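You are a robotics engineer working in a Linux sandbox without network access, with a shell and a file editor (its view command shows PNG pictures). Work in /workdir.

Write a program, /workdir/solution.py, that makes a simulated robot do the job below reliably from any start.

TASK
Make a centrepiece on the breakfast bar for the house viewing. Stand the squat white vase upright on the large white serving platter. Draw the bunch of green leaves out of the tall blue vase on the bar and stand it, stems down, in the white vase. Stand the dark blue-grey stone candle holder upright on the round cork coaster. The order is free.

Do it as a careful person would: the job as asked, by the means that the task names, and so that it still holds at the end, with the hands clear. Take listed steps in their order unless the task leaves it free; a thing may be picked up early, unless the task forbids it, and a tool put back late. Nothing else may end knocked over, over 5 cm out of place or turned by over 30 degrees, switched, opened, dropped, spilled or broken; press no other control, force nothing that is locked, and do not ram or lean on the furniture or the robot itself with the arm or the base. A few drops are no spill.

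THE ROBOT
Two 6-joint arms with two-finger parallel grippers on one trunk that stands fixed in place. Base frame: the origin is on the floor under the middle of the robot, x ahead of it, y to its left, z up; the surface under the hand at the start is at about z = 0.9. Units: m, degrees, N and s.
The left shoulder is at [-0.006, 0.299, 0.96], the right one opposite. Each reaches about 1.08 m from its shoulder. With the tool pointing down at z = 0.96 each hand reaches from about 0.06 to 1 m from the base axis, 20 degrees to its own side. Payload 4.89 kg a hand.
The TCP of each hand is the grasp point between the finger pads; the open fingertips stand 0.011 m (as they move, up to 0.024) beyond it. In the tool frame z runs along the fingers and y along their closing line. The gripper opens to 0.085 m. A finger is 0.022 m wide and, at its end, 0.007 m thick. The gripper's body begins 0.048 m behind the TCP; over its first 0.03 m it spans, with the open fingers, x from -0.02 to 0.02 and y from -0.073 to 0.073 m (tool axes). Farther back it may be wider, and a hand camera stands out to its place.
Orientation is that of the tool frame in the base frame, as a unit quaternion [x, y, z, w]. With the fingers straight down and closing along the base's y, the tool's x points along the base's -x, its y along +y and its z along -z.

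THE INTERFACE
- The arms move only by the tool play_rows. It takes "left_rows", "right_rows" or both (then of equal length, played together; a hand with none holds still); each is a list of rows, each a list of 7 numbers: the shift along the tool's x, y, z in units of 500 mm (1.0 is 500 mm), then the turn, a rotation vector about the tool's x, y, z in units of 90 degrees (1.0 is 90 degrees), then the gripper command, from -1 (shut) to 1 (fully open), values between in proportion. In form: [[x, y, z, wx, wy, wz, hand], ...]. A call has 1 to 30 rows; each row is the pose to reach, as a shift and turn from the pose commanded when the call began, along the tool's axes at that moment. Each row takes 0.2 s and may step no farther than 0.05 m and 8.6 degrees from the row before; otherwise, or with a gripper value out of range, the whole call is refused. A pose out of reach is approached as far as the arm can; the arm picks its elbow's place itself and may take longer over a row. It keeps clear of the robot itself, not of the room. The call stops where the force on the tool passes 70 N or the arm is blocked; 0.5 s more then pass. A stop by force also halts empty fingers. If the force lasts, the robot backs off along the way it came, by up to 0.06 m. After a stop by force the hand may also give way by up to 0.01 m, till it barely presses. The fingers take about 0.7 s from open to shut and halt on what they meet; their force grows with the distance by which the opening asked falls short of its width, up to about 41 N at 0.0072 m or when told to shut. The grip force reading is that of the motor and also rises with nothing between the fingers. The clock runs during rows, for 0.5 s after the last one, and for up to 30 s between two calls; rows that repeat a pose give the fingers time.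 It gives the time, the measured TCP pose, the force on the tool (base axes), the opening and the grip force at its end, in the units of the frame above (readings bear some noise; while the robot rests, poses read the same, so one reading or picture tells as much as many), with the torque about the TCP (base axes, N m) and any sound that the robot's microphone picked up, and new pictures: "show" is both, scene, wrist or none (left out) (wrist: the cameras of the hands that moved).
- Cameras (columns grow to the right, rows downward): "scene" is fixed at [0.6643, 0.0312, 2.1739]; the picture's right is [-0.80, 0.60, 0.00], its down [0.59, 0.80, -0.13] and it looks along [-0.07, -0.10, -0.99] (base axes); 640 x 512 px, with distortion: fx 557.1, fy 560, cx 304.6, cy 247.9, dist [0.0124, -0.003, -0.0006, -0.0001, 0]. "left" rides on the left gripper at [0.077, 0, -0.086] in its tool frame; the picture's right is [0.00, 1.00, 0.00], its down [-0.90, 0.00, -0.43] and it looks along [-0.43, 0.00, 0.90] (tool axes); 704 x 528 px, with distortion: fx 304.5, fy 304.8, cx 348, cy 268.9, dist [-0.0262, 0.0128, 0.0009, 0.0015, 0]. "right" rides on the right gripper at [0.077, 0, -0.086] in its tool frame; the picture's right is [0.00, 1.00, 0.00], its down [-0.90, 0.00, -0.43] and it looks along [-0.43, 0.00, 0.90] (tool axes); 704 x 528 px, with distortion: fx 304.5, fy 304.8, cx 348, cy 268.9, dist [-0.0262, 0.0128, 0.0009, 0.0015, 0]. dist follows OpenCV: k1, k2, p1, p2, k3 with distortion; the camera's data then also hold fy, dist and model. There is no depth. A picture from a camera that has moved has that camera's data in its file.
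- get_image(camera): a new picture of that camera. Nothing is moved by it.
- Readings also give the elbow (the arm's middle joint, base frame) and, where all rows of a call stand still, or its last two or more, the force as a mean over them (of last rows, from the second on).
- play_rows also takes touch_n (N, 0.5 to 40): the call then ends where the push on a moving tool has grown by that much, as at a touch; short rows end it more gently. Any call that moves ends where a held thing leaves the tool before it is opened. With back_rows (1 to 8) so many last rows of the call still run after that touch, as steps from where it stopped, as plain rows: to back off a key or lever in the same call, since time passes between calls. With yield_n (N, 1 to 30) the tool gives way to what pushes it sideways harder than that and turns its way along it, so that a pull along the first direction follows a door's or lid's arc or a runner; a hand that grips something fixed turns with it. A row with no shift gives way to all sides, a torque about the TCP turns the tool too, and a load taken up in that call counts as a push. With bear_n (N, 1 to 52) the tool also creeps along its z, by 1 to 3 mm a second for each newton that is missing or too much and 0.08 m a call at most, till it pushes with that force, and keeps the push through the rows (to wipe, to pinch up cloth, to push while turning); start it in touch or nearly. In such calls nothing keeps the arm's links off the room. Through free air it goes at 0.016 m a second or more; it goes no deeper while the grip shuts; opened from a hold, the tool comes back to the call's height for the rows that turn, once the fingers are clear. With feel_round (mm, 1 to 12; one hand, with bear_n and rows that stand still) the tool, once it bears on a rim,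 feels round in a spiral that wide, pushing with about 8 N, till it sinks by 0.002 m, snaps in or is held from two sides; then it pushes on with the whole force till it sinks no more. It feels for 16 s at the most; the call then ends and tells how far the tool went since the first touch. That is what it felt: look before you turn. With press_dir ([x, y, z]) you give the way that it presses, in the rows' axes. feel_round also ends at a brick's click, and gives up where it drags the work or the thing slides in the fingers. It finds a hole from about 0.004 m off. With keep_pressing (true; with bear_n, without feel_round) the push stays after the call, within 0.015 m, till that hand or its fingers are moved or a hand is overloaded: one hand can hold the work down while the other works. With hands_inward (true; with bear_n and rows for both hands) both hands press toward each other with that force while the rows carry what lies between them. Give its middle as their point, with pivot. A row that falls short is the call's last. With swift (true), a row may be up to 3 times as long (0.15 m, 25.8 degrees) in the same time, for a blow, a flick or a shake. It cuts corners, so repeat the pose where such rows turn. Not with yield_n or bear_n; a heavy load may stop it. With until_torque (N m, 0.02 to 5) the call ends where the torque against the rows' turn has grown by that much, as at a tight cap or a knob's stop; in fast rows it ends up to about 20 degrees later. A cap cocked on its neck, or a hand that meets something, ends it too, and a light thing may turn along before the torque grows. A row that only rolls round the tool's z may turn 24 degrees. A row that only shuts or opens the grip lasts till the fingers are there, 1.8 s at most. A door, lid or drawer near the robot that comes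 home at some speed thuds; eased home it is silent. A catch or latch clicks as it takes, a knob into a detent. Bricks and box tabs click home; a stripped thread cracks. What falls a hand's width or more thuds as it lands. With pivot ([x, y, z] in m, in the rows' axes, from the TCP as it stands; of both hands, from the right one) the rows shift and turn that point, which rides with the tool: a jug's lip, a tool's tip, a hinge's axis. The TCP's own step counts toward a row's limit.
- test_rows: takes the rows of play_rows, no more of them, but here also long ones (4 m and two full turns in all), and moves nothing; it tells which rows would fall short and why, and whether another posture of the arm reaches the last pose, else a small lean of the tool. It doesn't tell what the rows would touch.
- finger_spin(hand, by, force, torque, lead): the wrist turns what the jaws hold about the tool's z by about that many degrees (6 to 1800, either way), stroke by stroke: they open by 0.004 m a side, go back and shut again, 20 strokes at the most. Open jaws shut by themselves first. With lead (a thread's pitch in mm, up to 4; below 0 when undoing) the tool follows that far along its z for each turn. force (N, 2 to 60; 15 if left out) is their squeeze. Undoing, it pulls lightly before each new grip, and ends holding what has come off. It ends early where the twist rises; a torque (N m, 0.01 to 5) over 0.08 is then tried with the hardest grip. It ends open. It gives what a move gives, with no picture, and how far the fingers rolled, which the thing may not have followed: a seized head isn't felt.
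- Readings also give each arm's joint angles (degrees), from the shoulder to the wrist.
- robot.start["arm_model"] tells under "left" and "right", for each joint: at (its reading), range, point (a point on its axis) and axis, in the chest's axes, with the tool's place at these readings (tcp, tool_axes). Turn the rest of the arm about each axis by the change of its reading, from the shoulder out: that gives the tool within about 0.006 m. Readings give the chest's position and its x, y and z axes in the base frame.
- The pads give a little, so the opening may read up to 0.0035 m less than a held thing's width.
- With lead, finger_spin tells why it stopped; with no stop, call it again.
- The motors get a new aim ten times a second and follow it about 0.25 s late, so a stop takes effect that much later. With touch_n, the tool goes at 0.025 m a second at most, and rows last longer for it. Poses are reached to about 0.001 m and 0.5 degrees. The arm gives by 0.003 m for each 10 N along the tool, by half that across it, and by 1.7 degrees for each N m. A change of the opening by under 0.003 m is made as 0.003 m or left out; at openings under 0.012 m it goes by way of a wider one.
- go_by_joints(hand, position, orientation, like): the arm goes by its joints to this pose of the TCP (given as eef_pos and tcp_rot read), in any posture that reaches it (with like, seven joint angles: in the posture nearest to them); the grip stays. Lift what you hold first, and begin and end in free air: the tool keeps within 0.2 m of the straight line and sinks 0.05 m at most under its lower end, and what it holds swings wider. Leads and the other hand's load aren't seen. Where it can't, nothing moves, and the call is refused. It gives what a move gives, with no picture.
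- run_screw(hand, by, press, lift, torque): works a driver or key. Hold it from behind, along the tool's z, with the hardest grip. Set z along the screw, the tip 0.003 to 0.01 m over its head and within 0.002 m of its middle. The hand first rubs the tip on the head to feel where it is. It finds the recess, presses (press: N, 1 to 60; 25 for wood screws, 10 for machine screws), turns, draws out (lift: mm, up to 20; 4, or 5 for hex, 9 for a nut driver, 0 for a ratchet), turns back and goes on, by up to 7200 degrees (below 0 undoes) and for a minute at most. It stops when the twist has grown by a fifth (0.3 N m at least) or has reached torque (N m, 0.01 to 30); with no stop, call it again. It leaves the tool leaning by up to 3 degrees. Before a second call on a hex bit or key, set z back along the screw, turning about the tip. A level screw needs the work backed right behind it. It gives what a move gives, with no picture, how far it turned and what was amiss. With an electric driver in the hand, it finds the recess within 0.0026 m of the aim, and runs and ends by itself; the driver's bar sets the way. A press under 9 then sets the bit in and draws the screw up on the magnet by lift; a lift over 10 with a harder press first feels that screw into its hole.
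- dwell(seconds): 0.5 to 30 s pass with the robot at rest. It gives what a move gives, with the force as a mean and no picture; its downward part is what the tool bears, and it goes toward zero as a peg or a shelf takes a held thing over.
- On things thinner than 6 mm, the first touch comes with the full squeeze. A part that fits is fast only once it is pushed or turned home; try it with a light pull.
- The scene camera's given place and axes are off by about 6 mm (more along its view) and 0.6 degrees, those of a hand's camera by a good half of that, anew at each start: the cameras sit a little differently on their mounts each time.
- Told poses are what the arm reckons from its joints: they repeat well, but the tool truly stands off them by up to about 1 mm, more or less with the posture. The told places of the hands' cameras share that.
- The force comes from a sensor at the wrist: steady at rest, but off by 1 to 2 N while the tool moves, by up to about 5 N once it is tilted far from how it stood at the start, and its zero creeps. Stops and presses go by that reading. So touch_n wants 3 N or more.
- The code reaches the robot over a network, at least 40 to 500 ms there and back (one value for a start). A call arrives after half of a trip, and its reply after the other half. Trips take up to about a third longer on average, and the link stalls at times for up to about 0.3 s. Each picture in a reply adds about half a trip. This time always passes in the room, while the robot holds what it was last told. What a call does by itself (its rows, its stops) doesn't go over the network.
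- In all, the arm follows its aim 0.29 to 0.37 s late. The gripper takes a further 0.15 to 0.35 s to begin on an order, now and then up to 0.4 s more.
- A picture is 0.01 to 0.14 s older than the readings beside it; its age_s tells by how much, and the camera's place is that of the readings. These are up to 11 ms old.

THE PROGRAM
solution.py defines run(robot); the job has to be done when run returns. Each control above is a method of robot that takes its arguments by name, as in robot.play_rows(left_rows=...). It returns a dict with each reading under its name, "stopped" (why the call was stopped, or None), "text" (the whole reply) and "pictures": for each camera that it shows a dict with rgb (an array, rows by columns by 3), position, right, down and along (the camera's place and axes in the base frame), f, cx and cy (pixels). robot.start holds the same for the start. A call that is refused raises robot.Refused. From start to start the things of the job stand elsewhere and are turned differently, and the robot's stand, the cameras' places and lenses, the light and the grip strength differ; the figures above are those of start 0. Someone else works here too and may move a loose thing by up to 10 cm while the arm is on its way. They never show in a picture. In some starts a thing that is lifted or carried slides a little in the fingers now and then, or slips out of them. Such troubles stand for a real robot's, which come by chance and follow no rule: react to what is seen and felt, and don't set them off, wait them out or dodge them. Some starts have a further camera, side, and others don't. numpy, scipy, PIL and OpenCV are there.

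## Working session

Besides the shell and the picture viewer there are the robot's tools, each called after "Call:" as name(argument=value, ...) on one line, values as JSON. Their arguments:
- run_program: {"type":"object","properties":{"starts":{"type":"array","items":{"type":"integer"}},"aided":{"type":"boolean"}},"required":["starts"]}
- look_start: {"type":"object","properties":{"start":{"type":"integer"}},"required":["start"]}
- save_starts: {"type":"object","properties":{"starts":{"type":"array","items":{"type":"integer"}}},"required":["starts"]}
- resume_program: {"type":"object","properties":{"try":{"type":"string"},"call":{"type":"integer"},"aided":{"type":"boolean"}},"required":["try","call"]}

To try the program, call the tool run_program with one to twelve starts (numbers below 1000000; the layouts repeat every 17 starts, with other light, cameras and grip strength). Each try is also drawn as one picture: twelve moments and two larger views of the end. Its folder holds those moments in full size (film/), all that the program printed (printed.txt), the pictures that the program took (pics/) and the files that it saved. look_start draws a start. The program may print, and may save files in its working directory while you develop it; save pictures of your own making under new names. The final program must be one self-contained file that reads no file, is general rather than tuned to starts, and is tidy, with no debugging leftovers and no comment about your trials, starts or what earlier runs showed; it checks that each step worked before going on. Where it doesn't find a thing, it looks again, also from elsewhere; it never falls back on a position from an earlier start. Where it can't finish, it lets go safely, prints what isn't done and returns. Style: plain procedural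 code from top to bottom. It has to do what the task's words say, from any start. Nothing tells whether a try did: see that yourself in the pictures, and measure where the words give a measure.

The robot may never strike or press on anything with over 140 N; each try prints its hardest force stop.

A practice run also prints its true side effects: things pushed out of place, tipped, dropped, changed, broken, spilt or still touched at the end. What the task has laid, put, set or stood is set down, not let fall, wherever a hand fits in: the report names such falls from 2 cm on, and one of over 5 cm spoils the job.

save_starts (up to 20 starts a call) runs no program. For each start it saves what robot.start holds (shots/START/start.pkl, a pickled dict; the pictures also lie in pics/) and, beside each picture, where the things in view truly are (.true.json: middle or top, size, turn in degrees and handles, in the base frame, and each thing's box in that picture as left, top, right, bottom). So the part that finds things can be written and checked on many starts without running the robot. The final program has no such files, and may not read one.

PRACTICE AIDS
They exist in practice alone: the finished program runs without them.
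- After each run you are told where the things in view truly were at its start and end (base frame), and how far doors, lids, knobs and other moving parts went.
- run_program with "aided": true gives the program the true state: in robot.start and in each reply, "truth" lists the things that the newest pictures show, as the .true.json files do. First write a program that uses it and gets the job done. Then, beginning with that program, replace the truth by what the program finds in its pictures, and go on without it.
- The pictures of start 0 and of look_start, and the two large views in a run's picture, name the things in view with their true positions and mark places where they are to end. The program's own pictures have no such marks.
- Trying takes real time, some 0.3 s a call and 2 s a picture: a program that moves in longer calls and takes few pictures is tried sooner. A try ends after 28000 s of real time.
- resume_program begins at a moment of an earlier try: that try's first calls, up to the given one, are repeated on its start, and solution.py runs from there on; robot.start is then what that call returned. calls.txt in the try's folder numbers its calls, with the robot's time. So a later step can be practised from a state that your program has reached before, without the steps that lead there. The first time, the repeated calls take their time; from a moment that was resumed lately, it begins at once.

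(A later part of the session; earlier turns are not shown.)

```bash
cd /workdir/dev && ls && wc -l parts/* && cat parts/d_see.py
```

```text
bt.sh
build.sh
dry.py
dry2.py
e1.py
e2.py
e3.py
first.py
ids.py
lg.sh
lib0.py
lib_dev.py
load.py
m.png
m0.png
m1.png
m2.png
mont.py
msgs.py
o.txt
o2.txt
parts
parts_v019
parts_v021
parts_v025
parts_v026pre
parts_v030
show.py
solution_v021.py
solution_v031.py
sum.py
surveys.py
sweep.py
t1.py
t10.py
t11.py
t12.py
t13.py
t14.py
t15.py
t16.py
t17.py
t18.py
t19.py
t2.py
t20.py
t21.py
t22.py
t23.py
t24.py
t25.py
t26.py
t27.py
t28.py
t29.py
t3.py
t30.py
t31.py
t32.py
t33.py
t34.py
t35.py
t36.py
t37.py
t38.py
t39.py
t4.py
t40.py
t41.py
t42.py
t43.py
t44.py
t45.py
t46.py
t47.py
t48.py
t49.py
t5.py
t50.py
t51.py
t52.py
t53.py
t6.py
t7.py
t8.py
t9.py
tab.py
yaws.py
   29 parts/a_head.py
  175 parts/b_plan.py
   68 parts/c_move.py
  349 parts/d_see.py
  636 parts/e_job.py
  115 parts/x_aided.py
   22 parts/y_drop.py
   40 parts/y_test.py
   64 parts/z_wrap.py
 1498 total


# ---------------------------------------------------------------- seeing

# Profiles as (radius, height), from the foot up.
SHAPES = {
    "vase": [(0.03, 0), (0.043, 0.013), (0.054, 0.035), (0.058, 0.064), (0.0585, 0.107), (0.057, 0.118),
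             (0.026, 0.138), (0.026, 0.176)],
    "holder": [(0.031, 0), (0.035, 0.009), (0.0345, 0.049), (0.024, 0.063), (0.031, 0.084), (0.034, 0.105),
               (0.027, 0.124)],
    "platter": [(0.08, 0), (0.135, 0.021), (0.135, 0.024)],
    "coaster": [(0.05, 0), (0.05, 0.006)],
    "tall vase": [(0.049, 0.04), (0.049, 0.226)],
    "stem": [(0.0065, 0), (0.0065, 0.115)],
    "bunch": [(0.03, 0.225), (0.085, 0.27), (0.085, 0.33), (0.04, 0.365)],
}
# Brightness, warmth and greenness against the bare bar: the usual value and its spread.
COLOURS = {
    "vase": ((0.45, -0.45, -0.06), (0.8, 0.2, 0.1)),
    "holder": ((-0.4, -0.5, -0.1), (0.7, 0.23, 0.1)),
    "platter": ((0.65, -0.46, -0.06), (0.45, 0.2, 0.1)),
    "coaster": ((0.3, -0.03, 0.0), (0.55, 0.24, 0.1)),
    "tall vase": ((-0.4, -0.52, -0.11), (0.7, 0.28, 0.1)),
    "leaves": ((-0.15, -0.33, 0.07), (0.6, 0.22, 0.085)),
    "stem": ((-0.25, -0.3, 0.18), (0.6, 0.3, 0.13)),
}
# How far a true outline may lie from that of the profile, for things with facets or a relief.
FACETS = {"holder": 0.004, "vase": 0.003}
MOUTH_RADIUS = 0.021
HALF_STEM = SHAPES["stem"][-1][1] / 2
BAR_AREA = (0.25, -0.55), (1.1, 0.8)


def grid(low, high, step):
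    """Places on the bar between two corners."""
    xs, ys = np.meshgrid(np.arange(low[0], high[0] + 1e-9, step), np.arange(low[1], high[1] + 1e-9, step))
    return np.stack([xs, ys, 0 * xs + BAR], -1)


def project(picture, points):
    """Pixels of points; those behind the camera land outside the picture."""
    local = (points - picture["position"]) @ np.array([picture["right"], picture["down"], picture["along"]]).T
    depth = np.maximum(local[..., 2], 1e-4)
    x, y = np.clip(local[..., 0] / depth, -2, 2), np.clip(local[..., 1] / depth, -2, 2)
    k1, k2, p1, p2, k3 = picture.get("dist", np.zeros(5))
    r = x * x + y * y
    gain = 1 + r * (k1 + r * (k2 + r * k3))
    x, y = x * gain + 2 * p1 * x * y + p2 * (r + 2 * x * x), y * gain + p1 * (r + 2 * y * y) + 2 * p2 * x * y
    return np.stack([picture["cx"] + picture["f"] * x, picture["cy"] + picture.get("fy", picture["f"]) * y], -1)


def sample(image, pixels):
    """The image's values at an array (rows, columns, 2) of pixels; zero outside the picture."""
    return cv2.remap(image, pixels.astype(np.float32), None, cv2.INTER_LINEAR)


def past_fingers(picture, camera):
    """1 where the picture is not taken up by the camera's own gripper, else 0."""
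    clear = np.zeros(picture["rgb"].shape[:2], np.float32)
    clear[6:-6, 6:-6] = 1
    if camera in SIDE:
        (place, frame), half = pose(camera), opening(camera) / 2
        boxes = [((-0.02, 0.03), (-0.04, 0.04), (-0.07, -0.055))]
        for side in (-1, 1):
            boxes += [((-0.012, 0.012), (side * half, side * (half + 0.012)), (-0.03, 0.028 - 0.3 * half)),
                      ((-0.018, 0.018), (side * (half - 0.008), side * (half + 0.045)), (-0.07, -0.03))]
        for box in boxes:
            corners = place + np.stack(np.meshgrid(*box), -1).reshape(-1, 3) @ frame.T
            cv2.fillConvexPoly(clear, cv2.convexHull(project(picture, corners).astype(np.int32)), 0)
    return clear


def past_arms(picture):
    """1 where the picture is not taken up by an arm, else 0."""
    clear = np.ones(picture["rgb"].shape[:2], np.float32)
    for hand in SIDE:
        centres, radii = whole_arm(hand)
        depths = (centres - picture["position"]) @ picture["along"]
        for pixel, radius, depth in zip(project(picture, centres), radii, depths):
            if depth > 0.17:
                cv2.circle(clear, pixel.astype(int).tolist(), int(picture["f"] * radius / depth), 0, -1)
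    return clear


def prepare(picture, camera, arms_in_front=True):
    """Add to a picture its clear part and each pixel's tones: logarithms, so that light and colour cast drop out."""
    clear = past_fingers(picture, camera) * (past_arms(picture) if arms_in_front else 1)
    r, g, b = np.moveaxis(np.log(cv2.GaussianBlur(picture["rgb"].astype(np.float32), (0, 0), 1.0) + 10), -1, 0)
    tones = np.stack([(r + g + b) / 3, r - b, g - (r + b) / 2], -1)
    if camera not in state["bar tone"]:
        pixels = project(picture, grid((0.3, -0.35), (0.75, 0.55), 0.01))
        bar = sample(tones, pixels)[sample(clear, pixels) == 1]
        state["bar tone"][camera] = np.median(bar[np.argsort(bar[:, 1])[len(bar) // 2:len(bar) * 9 // 10]], 0)
    return dict(picture, clear=clear, tones=tones - state["bar tone"][camera], camera=camera)


def likeness(tones, name):
    """From 0 to 1, how much the tones are those of the thing."""
    usual, spread = COLOURS[name]
    return 1 / (1 + np.sum(((tones - usual) / spread) ** 2, -1) ** 3)


def rings(profile, count):
    """A ring of points for each radius and height of a profile."""
    circle = np.array([heading(yaw) for yaw in np.arange(count) * 360 / count])
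    return np.array([radius * circle + height * UP for radius, height in profile])


def surface(name, spacing, count):
    """Rings of points on a thing with its foot at the origin."""
    radii, heights = np.transpose(SHAPES[name])
    levels = np.union1d(heights, np.arange(heights[0], heights[-1], spacing))
    return rings(zip(np.interp(levels, heights, radii), levels), count)


def foot_height(name, frame):
    """How high the middle of a tipped thing's foot is over what the thing rests on."""
    return max(0, -(rings(SHAPES[name], 24) @ frame[2]).min())


def outline(name, eye, frame):
    """Points on the outline of a thing with its foot at the origin, seen from the eye, and the outline's directions."""
    corners, top = surface(name, 0.02, 40) @ frame.T, SHAPES[name][-1][1]
    along = unit(corners.mean((0, 1)) - eye)
    right = unit(np.cross(along, [0.6, 0.8, 0.01]))
    axes = np.array([right, np.cross(along, right), along])
    local = (corners - eye) @ axes.T
    flat = local[..., :2] / np.maximum(local[..., 2:], 0.02)
    scale = 190 / np.abs(flat).max()
    mask = np.zeros((400, 400), np.uint8)
    for pair in np.concatenate([flat[:-1], flat[1:]], 1):
        cv2.fillConvexPoly(mask, cv2.convexHull(np.round(pair * scale + 200).astype(np.int32)), 1)
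    border = (max(cv2.findContours(mask, cv2.RETR_EXTERNAL, cv2.CHAIN_APPROX_NONE)[0], key=len)[:, 0] - 200) / scale
    picked = np.arange(72) * len(border) // 72
    depth = local[..., 2].ravel()[norm(border[picked, None] - flat.reshape(-1, 2)).argmin(1)]
    points = eye + np.column_stack([border[picked], np.ones(72)]) @ axes * depth[:, None]
    ways = unit(border[(picked + 6) % len(border)] - border[picked - 6]) @ axes[:2]
    below_leaves = points[:, 2] < top - 0.011
    if name == "tall vase" and eye[2] > top and below_leaves.sum() > 20:
        points, ways = points[below_leaves], ways[below_leaves]
    if name == "vase" and unit(eye @ frame - top * UP)[2] > 0.3:
        mouth = rings([(MOUTH_RADIUS, top)], 16)[0] @ frame.T
        points, ways = np.vstack([points, mouth]), np.vstack([ways, unit(np.cross(mouth, frame[:, 2]))])
    return points, ways


def evidence(picture, name, points, ways, slack):
    """For each of many outlines: above 0 where the picture shows it within the slack, below where it does not."""
    pixels = project(picture, points)
    middle = len(points) // 2
    along = unit(project(picture, points[middle] + 0.001 * ways) - pixels[middle])
    outward = along[:, ::-1] * [-1, 1]
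    distance = norm(points[middle].mean(0) - picture["position"])
    width = max(1.5, max(slack, FACETS.get(name, 0.0015)) * picture["f"] / distance)
    inner, outer, ahead, behind, deep = (sample(picture["tones"], pixels + step) for step in (
        -width * outward, width * outward, width * along, -width * along, -(width + 2) * outward))
    edge = np.maximum(norm(inner - outer) - 0.7 * norm(ahead - behind), 0)
    clear = sample(picture["clear"], pixels)
    alike = (likeness(deep, name) * clear).sum(1) / (clear.sum(1) + 1e-6)
    return ((edge / (edge + 0.08) * alike[:, None] - 0.3) * clear).mean(1)


def hide(picture, name, foot):
    """The picture with a thing that stands in it left out of the clear part."""
    clear = picture["clear"].copy()
    corners = foot + rings([(radius + 0.005, height) for radius, height in SHAPES[name]], 16)
    if ((corners - picture["position"]) @ picture["along"]).min() > 0.02:
        for pair in project(picture, np.concatenate([corners[:-1], corners[1:]], 1)):
            cv2.fillConvexPoly(clear, cv2.convexHull(pair.astype(np.int32)), 0)
    return dict(picture, clear=clear)


def scan(picture, name, feet, frame, slack):
    """The evidence for the thing standing at each of the places."""
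    flat = feet.reshape(-1, 3)
    scores = np.zeros(len(flat))
    cells = np.round(flat[:, :2] / (0.2 * norm(flat.mean(0) - picture["position"]))) @ [1000, 1]
    for cell in np.unique(cells):
        part = flat[cells == cell]
        points, ways = outline(name, picture["position"] - part.mean(0), frame)
        scores[cells == cell] = evidence(picture, name, part[:, None] + points, ways, slack)
    return scores.reshape(feet.shape[:-1])


def settle(score, spread, rounds=6):
    """The small change, within about the spread, that scores best, and that score. score takes changes and a slack."""
    random = np.random.default_rng(0)
    best = np.zeros(len(spread))
    for shrink in 0.6 ** np.arange(rounds):
        changes = best + random.normal(size=(100 * len(spread), len(spread))) * spread * shrink
        scores = score(changes, 0.4 * spread[0] * shrink)
        best = changes[np.argsort(scores)[-8:]].mean(0)
    return best, scores.max()


def shifted(points, middle, plane, hinge, changes):
    """The points round a middle, for each of many changes: two shifts in a plane and a turn round the hinge."""
    turns = Rotation.from_rotvec(changes[:, 2:] * hinge).as_matrix()
    return (middle + changes[:, :2] @ plane)[:, None] + np.einsum("nij,pj->npi", turns, points)


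def fit(picture, name, foot, frame):
    """Where close to the foot the thing stands in this picture, and how well that fits."""
    points, ways = outline(name, picture["position"] - foot, frame)

    def score(shifts, slack):
        return evidence(picture, name, (foot + shifts @ np.eye(3)[:2])[:, None] + points, ways, slack)

    shift, quality = settle(score, np.array([0.004, 0.004]))
    return foot + np.append(shift, 0), quality


def doubt(picture, place):
    """By how much a place that is read from this picture may be off."""
    return 0.003 + 0.012 * norm(place - picture["position"])


def locate(name, pictures, low, high, frame=UPRIGHT):
    """The place between two corners where the pictures agree best that the thing stands, and the two best fits' sum."""
    step = 0.008
    feet = grid(low, high, step)
    feet[..., 2] = floor_under(feet, name) + foot_height(name, frame)
    scores = [scan(picture, name, feet, frame, 0.6 * step) for picture in pictures]
    spans = [int(round(doubt(picture, feet.mean((0, 1))) / step)) for picture in pictures]
    total = sum(cv2.dilate(score, np.ones((2 * span + 1,) * 2, np.uint8)) for score, span in zip(scores, spans))
    rough = feet.reshape(-1, 3)[total.argmax()]
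    fits = []
    for picture, score, span in zip(pictures, scores, spans):
        near = np.abs(feet - rough).max(-1) < (span + 0.5) * step
        fits.append(fit(picture, name, feet[near][score[near].argmax()], frame))
    places, qualities = zip(*fits)
    weights = [max(quality - 0.03, 1e-6) / doubt(picture, place) ** 2
               for picture, place, quality in zip(pictures, places, qualities)]
    return np.average(places, 0, weights), sum(sorted(qualities)[-2:])


def floor_under(feet, name):
    """The height at which a thing would stand at these places."""
    floor = np.full(feet.shape[:-1], BAR)
    if name in TARGET:
        for mat in TARGET.values():
            if mat in state["at"]:
                floor[norm((feet - state["at"][mat])[..., :2]) < SHAPES[mat][-1][0] + 0.01] = BAR + MAT_HEIGHT
    return floor


def map_foliage(pictures):
    """Places at all heights over the bar, and how clearly foliage shows at each."""
    centres = np.vstack([grid(*BAR_AREA, 0.01) + height * UP for height in np.arange(0.05, 0.6, 0.015)])
    total = 0
    for picture in pictures:
        light = picture["tones"][..., 0]
        rough = cv2.GaussianBlur(np.abs(light - cv2.GaussianBlur(light, (0, 0), 4)), (0, 0), 3)
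        leafy = likeness(cv2.GaussianBlur(picture["tones"], (0, 0), 2), "leaves") * np.clip(rough / 0.03 - 0.6, 0, 1)
        blur = 0.05 * picture["f"] / norm(np.append(np.mean(BAR_AREA, 0), BAR + 0.2) - picture["position"])
        leafy = cv2.GaussianBlur((leafy * picture["clear"]).astype(np.float32), (0, 0), blur)
        total = total + np.sqrt(sample(leafy, project(picture, centres)))
    return centres.reshape(-1, 3), total.ravel()


def grain(picture, blur):
    """The fine pattern of light and dark in a picture, whatever its contrast."""
    light = picture["tones"][..., 0]
    band = cv2.GaussianBlur(light, (0, 0), blur) - cv2.GaussianBlur(light, (0, 0), 3 * blur)
    return band / (np.abs(band) + 0.02)


def follow(before, picture, name, foot, axis, ahead):
    """The foot and axis of a held thing, from how its pattern has slid and tipped between two pictures of its hand."""
    around = surface(name, 0.004, 50).reshape(-1, 3)
    points = foot + Rotation.from_rotvec(np.cross(UP, axis)).apply(around)
    facing = np.sum(level(around) * level(picture["position"] - points), 1) > 0.4
    points = points[facing & (sample(picture["clear"], project(picture, points[None]))[0] == 1)]
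    if len(points) < 50:
        return foot, axis
    middle = points.mean(0)

    def moved(changes, points):
        return shifted(points - middle, middle, np.array([ahead, UP]), np.cross(UP, ahead), changes)

    def score(changes, slack):
        blur = max(1.5, 2000 * slack)
        was = sample(grain(before, blur), project(picture, points[None]))[0]
        now = sample(grain(picture, blur), project(picture, moved(changes, points)))
        return unit(now - now.mean(1, keepdims=True)) @ unit(was - was.mean())

    change, match = settle(score, np.array([0.008, 0.008, 0.1]))
    if match < score(np.zeros((1, 3)), 0)[0] + 0.08:
        return foot, axis
    foot, top = moved(change[None], np.array([foot, foot + axis]))[0]
    return foot, top - foot


def seam(picture, starts, way, length):
    """How well a line or an edge shows that runs along the way from each of the starts."""
    points = starts.reshape(-1, 1, 3) + np.arange(0.015, length, 0.01)[:, None] * way
    pixels = project(picture, points)
    along = 3 * unit(project(picture, points + 0.001 * way) - pixels)
    across = along[..., ::-1] * [-1, 1]
    here, ahead, one, other = (sample(picture["tones"], pixels + step) for step in (0, along, across, -across))
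    contrast = np.maximum(norm(one - here) + norm(other - here) - 2 * norm(ahead - here), 0)
    return (contrast / (contrast + 0.25) * sample(picture["clear"], pixels)).mean(1).reshape(starts.shape[:2])


def find_wall_corner(pictures, low, high):
    """Where an upright edge meets the two foot lines of the wall, which run ahead and to the right from there."""
    step = 0.004
    corners, total = grid(low, high, step), 0
    for picture in pictures:
        score = seam(picture, corners, UP, 0.3)
        for way in (heading(0), heading(-90)):
            score += seam(picture, corners, way, 0.2) - seam(picture, corners, -way, 0.14)
        total = total + cv2.GaussianBlur(score, (0, 0), 0.5 * doubt(picture, corners.mean((0, 1))) / step)
    return corners.reshape(-1, 3)[total.argmax(), :2]


def find_clutter(pictures):
    """Places on the borders of whatever of some size stands on the bar and looks cooler than it from all sides."""
    places, votes = grid(*BAR_AREA, 0.01) + 0.04 * UP, 0
    for picture in pictures:
        pixels = project(picture, places)
        cool = np.clip((-sample(picture["tones"], pixels)[..., 1] - 0.25) / 0.1, -3, 1)
        votes = votes + cool * (sample(picture["clear"], pixels) == 1)
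    taken = cv2.morphologyEx((votes > 1.3).astype(np.uint8), cv2.MORPH_CLOSE, np.ones((3, 3), np.uint8))
    return [places[row, column, :2] for border in cv2.findContours(taken, cv2.RETR_EXTERNAL, cv2.CHAIN_APPROX_NONE)[0]
            if cv2.contourArea(border) > 20 for column, row in border[::4, 0]]


def sight_stem(picture, middle):
    """Find the bare stem near an expected middle. Returns its foot and axis as seen square on, and how well it fits."""
    depth = level(middle - picture["position"])
    plane = np.array([np.cross(UP, depth), UP])
    shifts = grid((-0.15, -0.07), (0.15, 0.09), 0.005)[..., :2].reshape(-1, 2) @ plane
    best = (-np.inf,)
    for lean in np.radians(np.arange(-42, 43, 6)):
        frame = Rotation.from_rotvec(lean * depth).as_matrix()
        points, ways = outline("stem", picture["position"] - middle, frame)
        points = points - HALF_STEM * frame[:, 2]
        scores = evidence(picture, "stem", (middle + shifts)[:, None] + points, ways, 0.003)
        if scores.max() > best[0]:
            best = scores.max(), middle + shifts[scores.argmax()], frame[:, 2], points, ways
    _, middle, axis, points, ways = best

    def score(changes, slack):
        return evidence(picture, "stem", shifted(points, middle, plane, depth, changes), ways, slack)

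    change, quality = settle(score, np.array([0.003, 0.006, 0.06]))
    foot, top = shifted(np.array([-axis, axis]) * HALF_STEM, middle, plane, depth, change[None])[0]
    return foot, unit(top - foot), quality
```

```bash
cd /workdir/dev && cat first.py t48.py build.sh
```

```text
import sys,re; sys.path.insert(0,'/workdir/dev')
from load import *
exec(parts('a_head','b_plan','c_move','d_see','e_job'))
RUNS=[d.split('/')[-2] for d in sorted(glob.glob('/workdir/runs/0*/replies.pkl')) if int(d.split('/')[-2][:3])>=19]
def first(run):
    """start pictures, first survey pictures, true places"""
    R=[r for r in replay(run,globals(),lambda f,c:c<=5)]
    S=[r[0] for r in R if r[1]==0];P=[r[0] for r in R if r[1]>0]
    T=[t for t in run_pics(run) if t[1]==5][0][2];at={k:base(T[k]) for k in T if k!='tall'};at['tall vase']=at['bunch']+[0.008,-0.011,-0.006]
    return S,P,at
import sys; sys.path.insert(0,'/workdir/dev')
exec(open('/workdir/dev/t47.py').read().split("if __name__")[0].replace("def prepare(*a): pass","_prep=prepare\ndef prepare(*a): pass"))
prepare=_prep;run='032_start307'
keep=dict(state)
P=[p for p,c,T,W in replay(run,globals(),lambda f,c:3<=c<=5)]
state['at']={};state['wall corner']=None;state['lying']={};found=set();find_all(P,found);find_surroundings(P)
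print(state['wall corner'],{k:v.round(3).tolist() for k,v in state['at'].items()})
C=np.array(state['clutter']);print(len(C),(C[:,:2]*100).round().astype(int).tolist())
ims=[]
for p in P:
    im=p['rgb'][:,:,::-1].copy()
    for c in C: cv2.circle(im,project(p,np.array([c[0],c[1],0.94])).astype(int).tolist(),4,(0,0,255),-1)
    w=np.append(state['wall corner'],BAR);cv2.line(im,*[project(p,w+h*UP).astype(int).tolist() for h in (0,0.3)],(0,255,0),2)
    ims.append(cv2.resize(im,(560,420)))
cv2.imwrite('m.png',np.hstack(ims))
for k in ('now','at','foot'): state[k]=keep[k]
state['load']['right']=BUNCH_BALLS
print('start',parts_of(hand,[pose(hand)],posts(),BUNCH_BALLS))
for yaw in range(20,70,10):
    frame=tool_frame(yaw,0);hover=state["at"]["vase"] + (VASE_HEIGHT + 0.05) * UP - frame @ state["foot"], frame
    d=(hover[0] - (VASE_HEIGHT + 0.05) * UP, frame)
    print(yaw,parts_of(hand,[hover,d,back(d,WITHDRAWAL)],posts('vase')),bool(find_route(hand, pose(hand), raised(hover, 0.03), posts(), BUNCH_BALLS)))
#!/bin/bash
cd /workdir/dev/parts; cat a_head.py b_plan.py c_move.py d_see.py e_job.py > ../../solution.py
[ "$1" = final ] || cat z_wrap.py >> ../../solution.py
python3 -m py_compile ../../solution.py && rm -rf ../../__pycache__
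```

```bash
cd /workdir/dev && cat parts/a_head.py parts/b_plan.py parts/c_move.py
```

```text
"""Make a centrepiece: white vase on the platter, candle holder on the coaster, leaves into the white vase.

The job goes in rounds. Each round frees the hands, finds all things anew in the pictures and takes one open step.
A step that goes amiss raises Trouble and is planned again in the next round.
A pose is a pair of a place and a frame (a rotation matrix), both in the base frame. Lengths are in metres.
"""
from itertools import product

import cv2
import numpy as np
from scipy.spatial.transform import Rotation

BAR = 0.9  # the height of the bar's top
UP = np.array([0.0, 0.0, 1.0])
UPRIGHT = np.eye(3)
SIDE = {"left": 1, "right": -1}
OTHER = {"left": "right", "right": "left"}
UPPER_ARM, FOREARM, WRIST_OFFSET, WRIST_LINK, HAND_LINK = 0.425, 0.392, 0.134, 0.1, 0.242
CAMERA_IN_TOOL = np.array([0.077, 0.0, -0.086])
TARGET = {"holder": "coaster", "vase": "platter"}
GRIP_HEIGHT = {"holder": 0.097, "vase": 0.16}
MAT_HEIGHT = 0.0055  # how far the coaster and the well of the platter raise what stands on them

state = {}  # all that the program keeps in mind; see begin()


class Trouble(Exception):
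    """A step did not go as planned."""


# ---------------------------------------------------------------- geometry and path planning

def norm(v):
    return np.linalg.norm(v, axis=-1)


def unit(v):
    v = np.asarray(v, float)
    return v / np.maximum(norm(v), 1e-9)[..., None]


def heading(yaw):
    return np.array([np.cos(np.radians(yaw)), np.sin(np.radians(yaw)), 0.0])


def level(v):
    """The level direction of v."""
    return unit(v * np.array([1, 1, 0]))


def bearing(v):
    return np.degrees(np.arctan2(v[1], v[0]))


def tipped(yaw, degrees=90):
    """The turn that tips an upright thing over toward yaw."""
    return Rotation.from_rotvec(np.radians(degrees) * np.cross(UP, heading(yaw))).as_matrix()


def tool_frame(yaw, pitch):
    """Tool axes with the fingers pointing along yaw, pitch degrees below level, closing level, camera underneath."""
    c, s = np.cos(np.radians(pitch)), np.sin(np.radians(pitch))
    z = c * heading(yaw) - s * UP
    x = -s * heading(yaw) - c * UP
    return np.column_stack([x, np.cross(z, x), z])


def sample_path(poses, step, turn):
    """Positions and orientations along straight legs through the poses, the first one included."""
    places, frames = [poses[0][0][None]], [poses[0][1][None]]
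    for (p0, r0), (p1, r1) in zip(poses, poses[1:]):
        twist = Rotation.from_matrix(r0.T @ r1).as_rotvec()
        count = int(max(1, np.ceil(norm(p1 - p0) / step), np.ceil(np.degrees(norm(twist)) / turn)))
        t = np.arange(1, count + 1)[:, None] / count
        places.append(p0 + t * (p1 - p0))
        frames.append(r0 @ Rotation.from_rotvec(t * twist).as_matrix())
    return np.concatenate(places), np.concatenate(frames)


def solve_arm(hand, places, frames):
    """Joint angles, their least margin to a limit or singularity (degrees) and balls that cover the arm."""
    side, base = SIDE[hand], state["shoulder"][hand]
    x, z = frames[:, :, 0], frames[:, :, 2]

    wrist = places - HAND_LINK * z
    out = wrist - base
    radius = np.maximum(norm(out[:, :2]), WRIST_OFFSET + 1e-6)
    swing = np.arctan2(out[:, 1], out[:, 0]) + side * np.arcsin(WRIST_OFFSET / radius)
    ahead = np.column_stack([np.cos(swing), np.sin(swing), 0 * swing])
    across = np.cross(UP, ahead)
    inward = -side * across
    link = unit(np.cross(z, across))
    knuckle = wrist - WRIST_LINK * link
    r, h = np.sum((knuckle - base) * ahead, 1), knuckle[:, 2] - base[2]
    bend = np.arccos(np.clip((r * r + h * h - UPPER_ARM ** 2 - FOREARM ** 2) / (2 * UPPER_ARM * FOREARM), -1, 1))
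    lean = np.arctan2(r, h) - np.arctan2(FOREARM * np.sin(bend), UPPER_ARM + FOREARM * np.cos(bend))
    nod = (lean + bend - np.arctan2(-link[:, 2], np.sum(link * ahead, 1)) + 1.33) % (2 * np.pi) - 1.33
    wag = np.arccos(np.clip(np.sum(z * inward, 1), -1, 1))
    roll = side * np.arctan2(np.sum(np.cross(link, x) * z, 1), -np.sum(link * x, 1))
    q = np.degrees(np.column_stack([-side * swing, lean, bend, nod, wag, roll]))

    low, high = [-48, -60, 12, -63, 14, -172], [120, 100, 158, 271, 165, 172]
    margin = np.minimum(np.minimum(q - low, high - q).min(1), (radius - 0.18) * 500)

    elbow = base + UPPER_ARM * (np.sin(lean)[:, None] * ahead + np.cos(lean)[:, None] * UP)
    fore_end = knuckle - (WRIST_OFFSET - 0.007) * inward
    balls = [(base + t * (elbow - base) + 0.138 * inward, 0.06) for t in (0.2, 0.4, 0.6, 0.8, 1.0)]
    balls += [(elbow, 0.06), *((elbow + t * (fore_end - elbow), 0.048) for t in (0.2, 0.4, 0.6, 0.8))]
    balls += [(fore_end, 0.072), ((fore_end + knuckle) / 2, 0.045)]
    balls += [(knuckle - 0.015 * link, 0.055), ((knuckle + wrist) / 2, 0.045)]
    balls += [(wrist + t * z, size) for t, size in ((-0.015, 0.055), (0.05, 0.047), (0.1, 0.047), (0.14, 0.045))]
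    return q, margin, np.stack([centre for centre, _ in balls], 1), np.array([size for _, size in balls])


# Which of the arm's balls cover the upper arm and the forearm, and where those of the hand's shaft begin.
UPPER, FORE, SHAFT = slice(0, 5), slice(5, 11), 14
# Balls (x, y, z, radius) that cover the open gripper and its camera, in the tool frame.
HAND_BALLS = np.array(
    [[0, s * y, z, r] for s in (-1, 1)
     for y, z, r in ((0.046, 0.003, 0.011), (0.048, -0.018, 0.013), (0.054, -0.04, 0.02), (0.05, -0.068, 0.025))]
    + [[0, 0, -0.073, 0.025], [0.082, 0, -0.096, 0.027], [0.05, 0, -0.11, 0.02], [-0.052, 0, -0.105, 0.022]])


def hand_balls(places, frames, load=None):
    balls = HAND_BALLS if load is None else np.vstack([HAND_BALLS, load])
    return places[:, None] + np.einsum("nij,bj->nbi", frames, balls[:, :3]), balls[:, 3]


def gap_to_room(centres, radii, posts):
    """Least distance of the balls from upright cylinders (x, y, radius, bottom, top) and from the wall."""
    flat = norm(centres[..., None, :2] - posts[:, :2]) - posts[:, 2]
    high = np.maximum(posts[:, 3] - centres[..., None, 2], centres[..., None, 2] - posts[:, 4])
    gaps = (np.hypot(np.maximum(flat, 0), np.maximum(high, 0)) + np.minimum(np.maximum(flat, high), 0)).min(-1)
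    if state["wall corner"] is not None:
        beyond = (centres[..., :2] - state["wall corner"]) * [-1, 1]
        gaps = np.minimum(gaps, norm(np.maximum(beyond, 0)) + np.minimum(beyond.max(-1), 0))
    return (gaps - radii).min()


def gap_between(centres, radii, others, other_radii):
    """Least distance between two sets of balls, each given for all moments of a move."""
    return (norm(centres[:, :, None] - others[:, None]) - radii[:, None] - other_radii).min()


def clearance(hand, poses, posts, load=None):
    """How far arm, hand and load stay from everything along the poses (-1 if out of reach), and the joint margin."""
    places, frames = sample_path(poses, 0.025, 6)
    q, margin, arm, arm_radii = solve_arm(hand, places, frames)
    if margin.min() < 0 or np.abs(np.diff(q, axis=0)).max(initial=0) > 35:
        return -1.0, -1.0
    tool, tool_radii = hand_balls(places, frames, load)
    centres, radii = np.concatenate([arm, tool], 1), np.concatenate([arm_radii, tool_radii])
    other, other_radii = whole_arm(OTHER[hand], state["load"][OTHER[hand]])
    over_bar = slice(FORE.start, len(arm_radii) + len(HAND_BALLS))
    gaps = [gap_to_room(centres, radii, posts),
            (centres[:, over_bar, 2] - radii[over_bar]).min() - BAR,
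            gap_between(centres, radii, other[None], other_radii) - 0.02,
            gap_between(centres[:, SHAFT:], radii[SHAFT:], arm[:, UPPER], arm_radii[UPPER]),
            gap_between(tool, tool_radii, arm[:, FORE], arm_radii[FORE]) + 0.01]
    return min(gaps), margin.min()


def whole_arm(hand, load=None):
    """Balls that cover the arm as it stands, with its hand and load."""
    place, frame = pose(hand)
    _, _, arm, arm_radii = solve_arm(hand, place[None], frame[None])
    tool, tool_radii = hand_balls(place[None], frame[None], load)
    return np.concatenate([arm[0], tool[0]]), np.concatenate([arm_radii, tool_radii])


def turned_partway(r0, r1, t):
    return r0 @ Rotation.from_rotvec(t * Rotation.from_matrix(r0.T @ r1).as_rotvec()).as_matrix()


def among_things(place):
    """Whether a place lies within the part of the bar that the things take up."""
    things = np.array(list(state["at"].values()))[:, :2]
    return np.all(place[:2] > things.min(0) - 0.08) and np.all(place[:2] < things.max(0) + 0.03)


def find_route(hand, start, goal, posts, load=None, rises=(0, 0.08, 0.16, 0.26), want=0.03):
    """The first of some simple routes that keeps clear, else the one that comes nearest to it, else None."""
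    want = min([want] + [clearance(hand, [end], posts, load)[0] - 0.003 for end in (start, goal)])
    if want < -0.02:
        return None
    detours = [np.zeros(3)] + [size * heading(yaw) for size in (0.07, 0.15, 0.25)
                               for yaw in (180, 135, 225, 90, 270, 45, 315, 0)]
    best, best_gap = None, min(0.008, want - 0.004)
    for rise in rises:
        ends = [(np.append(p[:2], max(start[0][2], goal[0][2]) + rise), r) for p, r in (start, goal)]
        for detour in detours:
            for along, turned in ((0.5, 0.5), (0, 0), (1, 1), (0.5, 0), (0.5, 1)):
                first, second = ends if rise else (start, goal)
                via = first[0] + along * (second[0] - first[0]) + detour, turned_partway(start[1], goal[1], turned)
                if load is not None and not among_things(via[0]):
                    continue
                for route in [[start, via, goal]] + [[start, first, via, second, goal]] * (rise > 0):
                    gap = clearance(hand, route, posts, load)[0]
                    if gap >= want:
                        return route
                    if gap > best_gap:
                        best, best_gap = route, gap
    return best



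# ---------------------------------------------------------------- moving

# Lookouts for both hands as (x, y to the hand's own side, z, yaw to that side, pitch).
LOOKOUTS = [(0.42, 0.38, 1.38, -20, 68), (0.38, 0.24, 1.36, 0, 86), (0.42, 0.3, 1.42, -10, 52)]


def pose(hand):
    now = state["now"]
    return np.array(now[hand + "_eef_pos"], float), Rotation.from_quat(now[hand + "_tcp_rot"]).as_matrix()


def opening(hand):
    return state["now"][hand + "_width"]


def play(hand, poses, step=0.04, turn=7, **options):
    """Move through the poses, easing in and out. Returns why the move was stopped, or None."""
    places, frames = sample_path([pose(hand)] + poses, step / 4, turn / 4)
    last, marks = len(places) - 1, [0]
    while marks[-1] < last:
        marks.append(marks[-1] + min(4, len(marks) + 1, max(1, (last - marks[-1] + 1) // 2)))
    for first in range(0, len(marks) - 1, 30):
        p0, r0 = places[marks[first]], frames[marks[first]]
        part = marks[first + 1:first + 31]
        rows = np.column_stack([(places[part] - p0) @ r0 / 0.5,
                                Rotation.from_matrix(r0.T @ frames[part]).as_rotvec() / (np.pi / 2),
                                np.full(len(part), state["grip"][hand])])
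        state["now"] = state["robot"].play_rows(**{hand + "_rows": rows.tolist()}, **options)
        if state["now"]["stopped"]:
            return state["now"]["stopped"]
    return None


def move(hand, poses, **options):
    """Move through the poses and make sure that the hand got there."""
    stopped = play(hand, poses, **options)
    if stopped:
        raise Trouble(f"the {hand} hand was stopped: {stopped}")
    if norm(pose(hand)[0] - poses[-1][0]) > 0.01:
        raise Trouble(f"the {hand} hand fell short")


def set_grip(hand, *commands):
    state["grip"][hand] = commands[-1]
    state["now"] = state["robot"].play_rows(**{hand + "_rows": [[0, 0, 0, 0, 0, 0, c] for c in commands]})


def shut(hand):
    """Shut the fingers; the second call makes sure that they have come to rest."""
    set_grip(hand, -1, -1)
    set_grip(hand, -1)


def lookout(hand, number=0):
    x, y, z, yaw, pitch = LOOKOUTS[number]
    return np.array([x, y * SIDE[hand], z]), tool_frame(yaw * SIDE[hand], pitch)


def travel(hand, goal, posts):
    """Take the empty hand to a pose by a clear route, if need be by way of a lookout."""
    for stops in [[goal]] + [[lookout(hand, number), goal] for number in range(len(LOOKOUTS))]:
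        routes = [find_route(hand, start, end, posts) for start, end in zip([pose(hand)] + stops, stops)]
        if all(routes):
            move(hand, [where for route in routes for where in route[1:]])
            return
    raise Trouble(f"no clear route for the {hand} hand")
```

```bash
cd /workdir/dev && sed -n 1,330p parts/e_job.py
```

```text
# ---------------------------------------------------------------- keeping track of the things

# Upright cylinders (radius, bottom, top) that cover each thing.
POSTS = {
    "vase": [(0.059, 0, 0.118), (0.028, 0, 0.176)],
    "holder": [(0.038, 0, 0.124)],
    "platter": [(0.135, 0, 0.024)],
    "coaster": [(0.05, 0, 0.006)],
    "tall vase": [(0.05, 0, 0.226)],
    "bunch": [(0.03, 0.1, 0.22), (0.07, 0.22, 0.245), (0.098, 0.245, 0.372)],
}
CAMERA_POLE = (-0.1, 0, 0.03, 0, 3)
# How well a thing has to fit the pictures: anywhere on the bar, and where it is expected.
SURE, FAINT = 0.42, 0.1
FOLIAGE_HEIGHT = 0.28
# How far from the middle of its target a thing may stand.
ON_TARGET = {"holder": 0.016, "vase": 0.04}


def posts(*skip):
    """Upright cylinders that cover all that the arms have to keep clear of, but for the things named."""
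    things = [(x, y, radius, z + bottom, z + top) for name, (x, y, z) in state["at"].items()
              if name not in skip for radius, bottom, top in POSTS[name]]
    return np.array([CAMERA_POLE] + things + state["clutter"])


def look(*cameras, **options):
    """New pictures from the cameras."""
    get_image = state["robot"].get_image
    return [prepare(get_image(camera=camera)["pictures"][camera], camera, **options) for camera in cameras]


def locate_near(name, pictures, place, reach, frame=UPRIGHT):
    return locate(name, pictures, place[:2] - reach, place[:2] + reach, frame)


def off_target(name):
    return norm((state["at"][name] - state["at"][TARGET[name]])[:2])


def find_lying(name, pictures, yaws, needed):
    """Look for a thing that has tipped over, away from where it stood. Notes where its foot is and its top points."""
    stood = state["at"][name]
    fits = {yaw: locate_near(name, pictures, stood + 0.04 * heading(yaw), 0.09, tipped(yaw)) for yaw in yaws}
    yaw = max(fits, key=lambda yaw: fits[yaw][1])
    if fits[yaw][1] < needed:
        return False
    state["at"][name], state["lying"][name] = fits[yaw][0], yaw
    return True


def find_again(name, pictures, found):
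    """Look for a thing all over the bar. One that is partly covered counts when it shows faintly where it was."""
    at = state["at"]
    covers = ["bunch"] + [thing for thing in TARGET if thing in found]
    for thing in covers:
        pictures = [hide(picture, thing, at[thing]) for picture in pictures]
    place, quality = locate(name, pictures, *BAR_AREA)
    needed = SURE
    if quality < SURE and name in at and any(norm((at[thing] - at[name])[:2]) < 0.06 for thing in covers):
        (place, quality), needed = locate_near(name, pictures, at[name], 0.025), FAINT
    if quality > needed:
        at[name] = place
        found.add(name)
    elif name in TARGET and name in at and find_lying(name, pictures, range(0, 360, 10), SURE):
        found.add(name)


def find_all(pictures, found):
    """Look for all that isn't found yet. The bunch counts as found where it stands in one of the vases."""
    at = state["at"]
    centres, leafy = map_foliage(pictures[-3:])
    if "bunch" not in found:
        at["bunch"] = centres[leafy.argmax()] - FOLIAGE_HEIGHT * UP
    if "tall vase" not in found:
        place, quality = locate_near("tall vase", pictures, at.get("tall vase", at["bunch"]), 0.05)
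        if quality > (SURE + FAINT) / 2:
            at["tall vase"] = place
            found.add("tall vase")
    for name in ("vase", "holder", "platter", "coaster", "tall vase"):
        if name not in found:
            find_again(name, pictures, found)
    over = {name: leafy[norm(centres - at[name] - FOLIAGE_HEIGHT * UP) < 0.05].max(initial=0)
            for name in found & {"tall vase", "vase"}}
    if over and max(over.values()) > max(1.1, 0.85 * leafy.max()):
        state["bunch in"] = max(over, key=over.get)
        at["bunch"] = at[state["bunch in"]] + 0.006 * UP
        found.add("bunch")


def find_surroundings(pictures):
    """Note the corner of the wall behind the tall vase, with some room to spare, and what else stands on the bar."""
    at = state["at"]
    for name in at:
        pictures = [hide(picture, name, at[name]) for picture in pictures]
    near = at["tall vase"][:2]
    state["wall corner"] = find_wall_corner(pictures, near, near + [0.3, 0.35]) + [-0.014, 0.012]
    state["clutter"] = [(*place, 0.025, BAR, BAR + 0.13) for place in find_clutter(pictures[-3:])
                        if all(norm(place - at[name][:2]) > POSTS[name][0][0] + 0.04 for name in at)]


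def survey():
    """Find all things anew, from further lookouts as long as one is missing."""
    pictures, found = state["close look"], set()
    state["close look"], state["lying"] = [], {}
    for number in range(len(LOOKOUTS)):
        for hand in SIDE:
            travel(hand, lookout(hand, number), posts())
        pictures += look("scene", "left", "right")
        find_all(pictures, found)
        if found == set(POSTS):
            break
    else:
        raise Trouble("not found on the bar: " + ", ".join(name for name in POSTS if name not in found))
    if state["wall corner"] is None:
        find_surroundings(pictures)


def check_place(name, pictures, tolerance):
    """Measure a thing's place again. If it has moved, the step has to be planned anew."""
    place, quality = locate_near(name, pictures, state["at"][name], 0.13)
    if quality < FAINT:
        raise Trouble(f"the {name} is not to be seen where it was")
    shift = norm((place - state["at"][name])[:2])
    state["at"][name] = place
    if shift > tolerance:
        raise Trouble(f"the {name} has moved by {shift:.3f} m")
    return place


# ---------------------------------------------------------------- standing the vase and the holder on their targets

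# The openings that tell of a good grip, the pitches to try, and how far past a thing's axis the fingers reach.
GRIP_WIDTH = {"vase": (0.045, 0.062), "holder": (0.057, 0.08)}
PITCHES = {"vase": (5, 20, 30, 37, 45, 55), "holder": (30, 37, 45, 55)}
GRIP_DEPTH = {"vase": 0.001, "holder": 0.004}
# Balls (height, radius) that cover a carried thing.
BALLS = {"vase": [(0.055, 0.055), (0.07, 0.059), (0.15, 0.029)], "holder": [(0.035, 0.038), (0.09, 0.036)]}
CARRY_HEIGHT = 0.043
WITHDRAWAL = 0.11
EMPTY = 0.012  # an opening below this holds nothing of any size


def back(where, distance):
    """The pose drawn back along the fingers, but never downward."""
    return where[0] + distance * np.maximum(-where[1][:, 2], [-1, -1, 0]), where[1]


def raised(where, height):
    return where[0] + height * UP, where[1]


def merit(gap, margin):
    """How good a way is, by its clearance and its joint margin."""
    return min(gap, 0.04) / 0.01 + min(margin, 30) / 10


def turn_between(yaw, other):
    return abs((yaw - other + 180) % 360 - 180)


def lifting(name, grasp):
    """Straight up to the height for carrying, then back from what stands around."""
    place, frame = np.append(grasp[0][:2], BAR + CARRY_HEIGHT + GRIP_HEIGHT[name]), grasp[1]
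    return [(place, frame), (place - 0.05 * level(frame[:, 2]), frame)]


def load_balls(name, frame):
    """Balls that cover the thing in the hand, in the tool frame."""
    return np.array([[*((height - GRIP_HEIGHT[name]) * UP @ frame), radius] for height, radius in BALLS[name]])


def carried(name):
    """The thing and what rides in it."""
    return [name] + ["bunch"] * (state["bunch in"] == name)


def grasps(hand, name, pitch):
    """The clear ways to take the thing, as (merit, yaw, pose)."""
    ways = []
    for yaw in range(-120, 121, 10):
        grasp = state["at"][name] + GRIP_HEIGHT[name] * UP, tool_frame(yaw, pitch)
        gap, margin = np.minimum(clearance(hand, [back(grasp, 0.12), grasp], posts(name)),
                                 clearance(hand, [grasp] + lifting(name, grasp), posts(*carried(name))))
        if gap > 0.004:
            ways.append((merit(gap, margin), yaw, grasp))
    return ways


def hovers(hand, name, pitch):
    """The clear ways to hold the thing over its target and leave it there, as (merit, yaw, pose)."""
    ways = []
    for yaw in range(-100, 101, 10):
        hover = state["at"][TARGET[name]] + (CARRY_HEIGHT + GRIP_HEIGHT[name]) * UP, tool_frame(yaw, pitch)
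        down = raised(hover, MAT_HEIGHT - CARRY_HEIGHT)
        gap, margin = clearance(hand, [hover, down, back(down, WITHDRAWAL)], posts(*carried(name), TARGET[name]))
        if gap > 0.004:
            ways.append((merit(gap, margin), yaw, hover))
    return ways


def carry_route(hand, name, start, hover, over_platter):
    """A level route for the thing. Unless it may pass over the platter, the spot under it keeps off that, too."""
    load, ignored = load_balls(name, hover[1]), [*carried(name), "coaster"]
    if over_platter:
        ignored.append("platter")
    else:
        load = np.vstack([load, [*(-(GRIP_HEIGHT[name] + 0.025) * UP @ hover[1]), 0.02]])
    return find_route(hand, start, hover, posts(*ignored), load, rises=(0,))


def plan_carry(name):
    """The best way to bring the thing to its target, as (least merit, hand, pitch, grasp, hover), or None."""
    options = []
    for hand in SIDE:
        for pitch in PITCHES[name]:
            ends = hovers(hand, name, pitch)
            for merit0, yaw0, grasp in grasps(hand, name, pitch):
                for merit1, yaw1, hover in ends:
                    least = min(merit0, merit1)
                    total = least + 0.3 * (merit0 + merit1) - turn_between(yaw0, yaw1) / 100 - abs(pitch - 45) / 30
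                    options.append((total, least, hand, pitch, grasp, hover))
    options.sort(key=lambda option: -option[0])
    for over_platter, (_, least, hand, pitch, grasp, hover) in product((False, True), options[:40:4]):
        if carry_route(hand, name, lifting(name, grasp)[-1], hover, over_platter):
            return least, hand, pitch, grasp, hover
    return None


def take_hold(hand, name, axis):
    """Shut the fingers on a thing whose axis points as given, and check the grip."""
    state["unloaded"] = state["now"][hand + "_ft_force"][2]
    shut(hand)
    if not GRIP_WIDTH[name][0] < opening(hand) < GRIP_WIDTH[name][1]:
        raise Trouble(f"the fingers did not close on the {name} as they should")
    axis = axis @ pose(hand)[1]
    state.update(held=(hand, name), foot=-GRIP_HEIGHT[name] * axis, axis=axis)


def pick_up(hand, name, grasp):
    """Close in on the thing in steps. Its distance, which a level view judges poorly, is the mean of all looks."""
    travel(hand, back(grasp, 0.12), posts())
    state["near"] = hand
    ahead, places = level(grasp[1][:, 2]), [state["at"][name]]
    for distance in (0.09, 0.06, 0):
        places.append(check_place(name, look(hand), 0.02))
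        state["at"][name] = places[-1] + ahead * (ahead @ (np.mean(places, 0) - places[-1]))
        grasp = state["at"][name] + GRIP_HEIGHT[name] * UP + GRIP_DEPTH[name] * ahead, grasp[1]
        move(hand, [back(grasp, distance)], step=0.02, touch_n=5)
    take_hold(hand, name, UP)
    state["load"][hand] = load_balls(name, grasp[1])
    state["sight"] = look(hand)[0]
    for leg in lifting(name, grasp):
        move(hand, [leg], step=0.015)
        check_hold(hand, name)


def bears_weight(hand):
    return state["now"][hand + "_ft_force"][2] < state["unloaded"] - 2.5


def held_foot(hand):
    place, frame = pose(hand)
    return place + frame @ state["foot"]


def check_hold(hand, name):
    """The thing has to hang in the fingers with its full weight. Notes how it has slid; returns the picture past it."""
    if not bears_weight(hand) or opening(hand) < GRIP_WIDTH[name][0]:
        raise Trouble(f"the {name} has slipped")
    picture = look(hand)[0]
    place, frame = pose(hand)
    foot, axis = follow(state["sight"], picture, name, held_foot(hand), frame @ state["axis"], level(frame[:, 2]))
    state.update(foot=(foot - place) @ frame, axis=axis @ frame, sight=picture)
    return hide(picture, name, foot)


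def line_up(hand, point, heights, around):
    """Poses that hold the load as upright as the arm allows, with its foot at two heights over the point."""
    place, frame = pose(hand)
    twist = np.cross(frame @ state["axis"], UP)
    for share in np.linspace(1, -1, 13):
        turned = Rotation.from_rotvec(share * unit(twist) * np.arcsin(norm(twist))).as_matrix() @ frame
        over, down = ((point + turned @ (height * state["axis"] - state["foot"]), turned) for height in heights)
        if clearance(hand, [(place, frame), over, down, back(down, WITHDRAWAL)], around)[0] > 0:
            return over, down
    raise Trouble(f"the {hand} arm has no room to lower its load")


def bring(hand, name, hover):
    """Carry the thing low over the bar in short legs, making up for how far it has slid. Returns the last pictures."""
    start = np.append(pose(hand)[0][:2], hover[0][2]), pose(hand)[1]
    route = carry_route(hand, name, start, hover, False) or carry_route(hand, name, start, hover, True)
    if route is None:
        raise Trouble(f"no clear route for the {name}")
    pictures = []
    for leg in list(zip(*sample_path(route, 0.12, 30)))[1:]:
        slid = pose(hand)[0][2] - held_foot(hand)[2] - GRIP_HEIGHT[name]
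        move(hand, [raised(leg, max(0, slid))], step=0.025, turn=5)
        pictures.append(check_hold(hand, name))
    return pictures[-2:]


def set_down(hand, name):
    """Lower the thing till it stands, and let go."""
    place, frame = pose(hand)
    if not play(hand, [(np.append(place[:2], BAR + GRIP_HEIGHT[name] - 0.012), frame)], step=0.01, touch_n=3):
        print(f"no touch was felt under the {name}")
    state["at"].update(dict.fromkeys(carried(name), np.append(held_foot(hand)[:2], BAR)))
    let_go(hand)


def let_go(hand):
    """Open the fingers. Shut ones may pinch a rim, so they rise off it before they open wide."""
    if opening(hand) < EMPTY:
        set_grip(hand, -0.5, -0.5)
        play(hand, [raised(pose(hand), 0.03)], step=0.015)
    set_grip(hand, 1, 1)
    state["held"], state["load"][hand] = None, None


def withdraw():
    """Draw the open hand back from what it stands at."""
    hand, state["near"] = state["near"], None
    if hand:
        move(hand, [back(pose(hand), WITHDRAWAL)], step=0.025)
        state["close look"] = look(hand)
```

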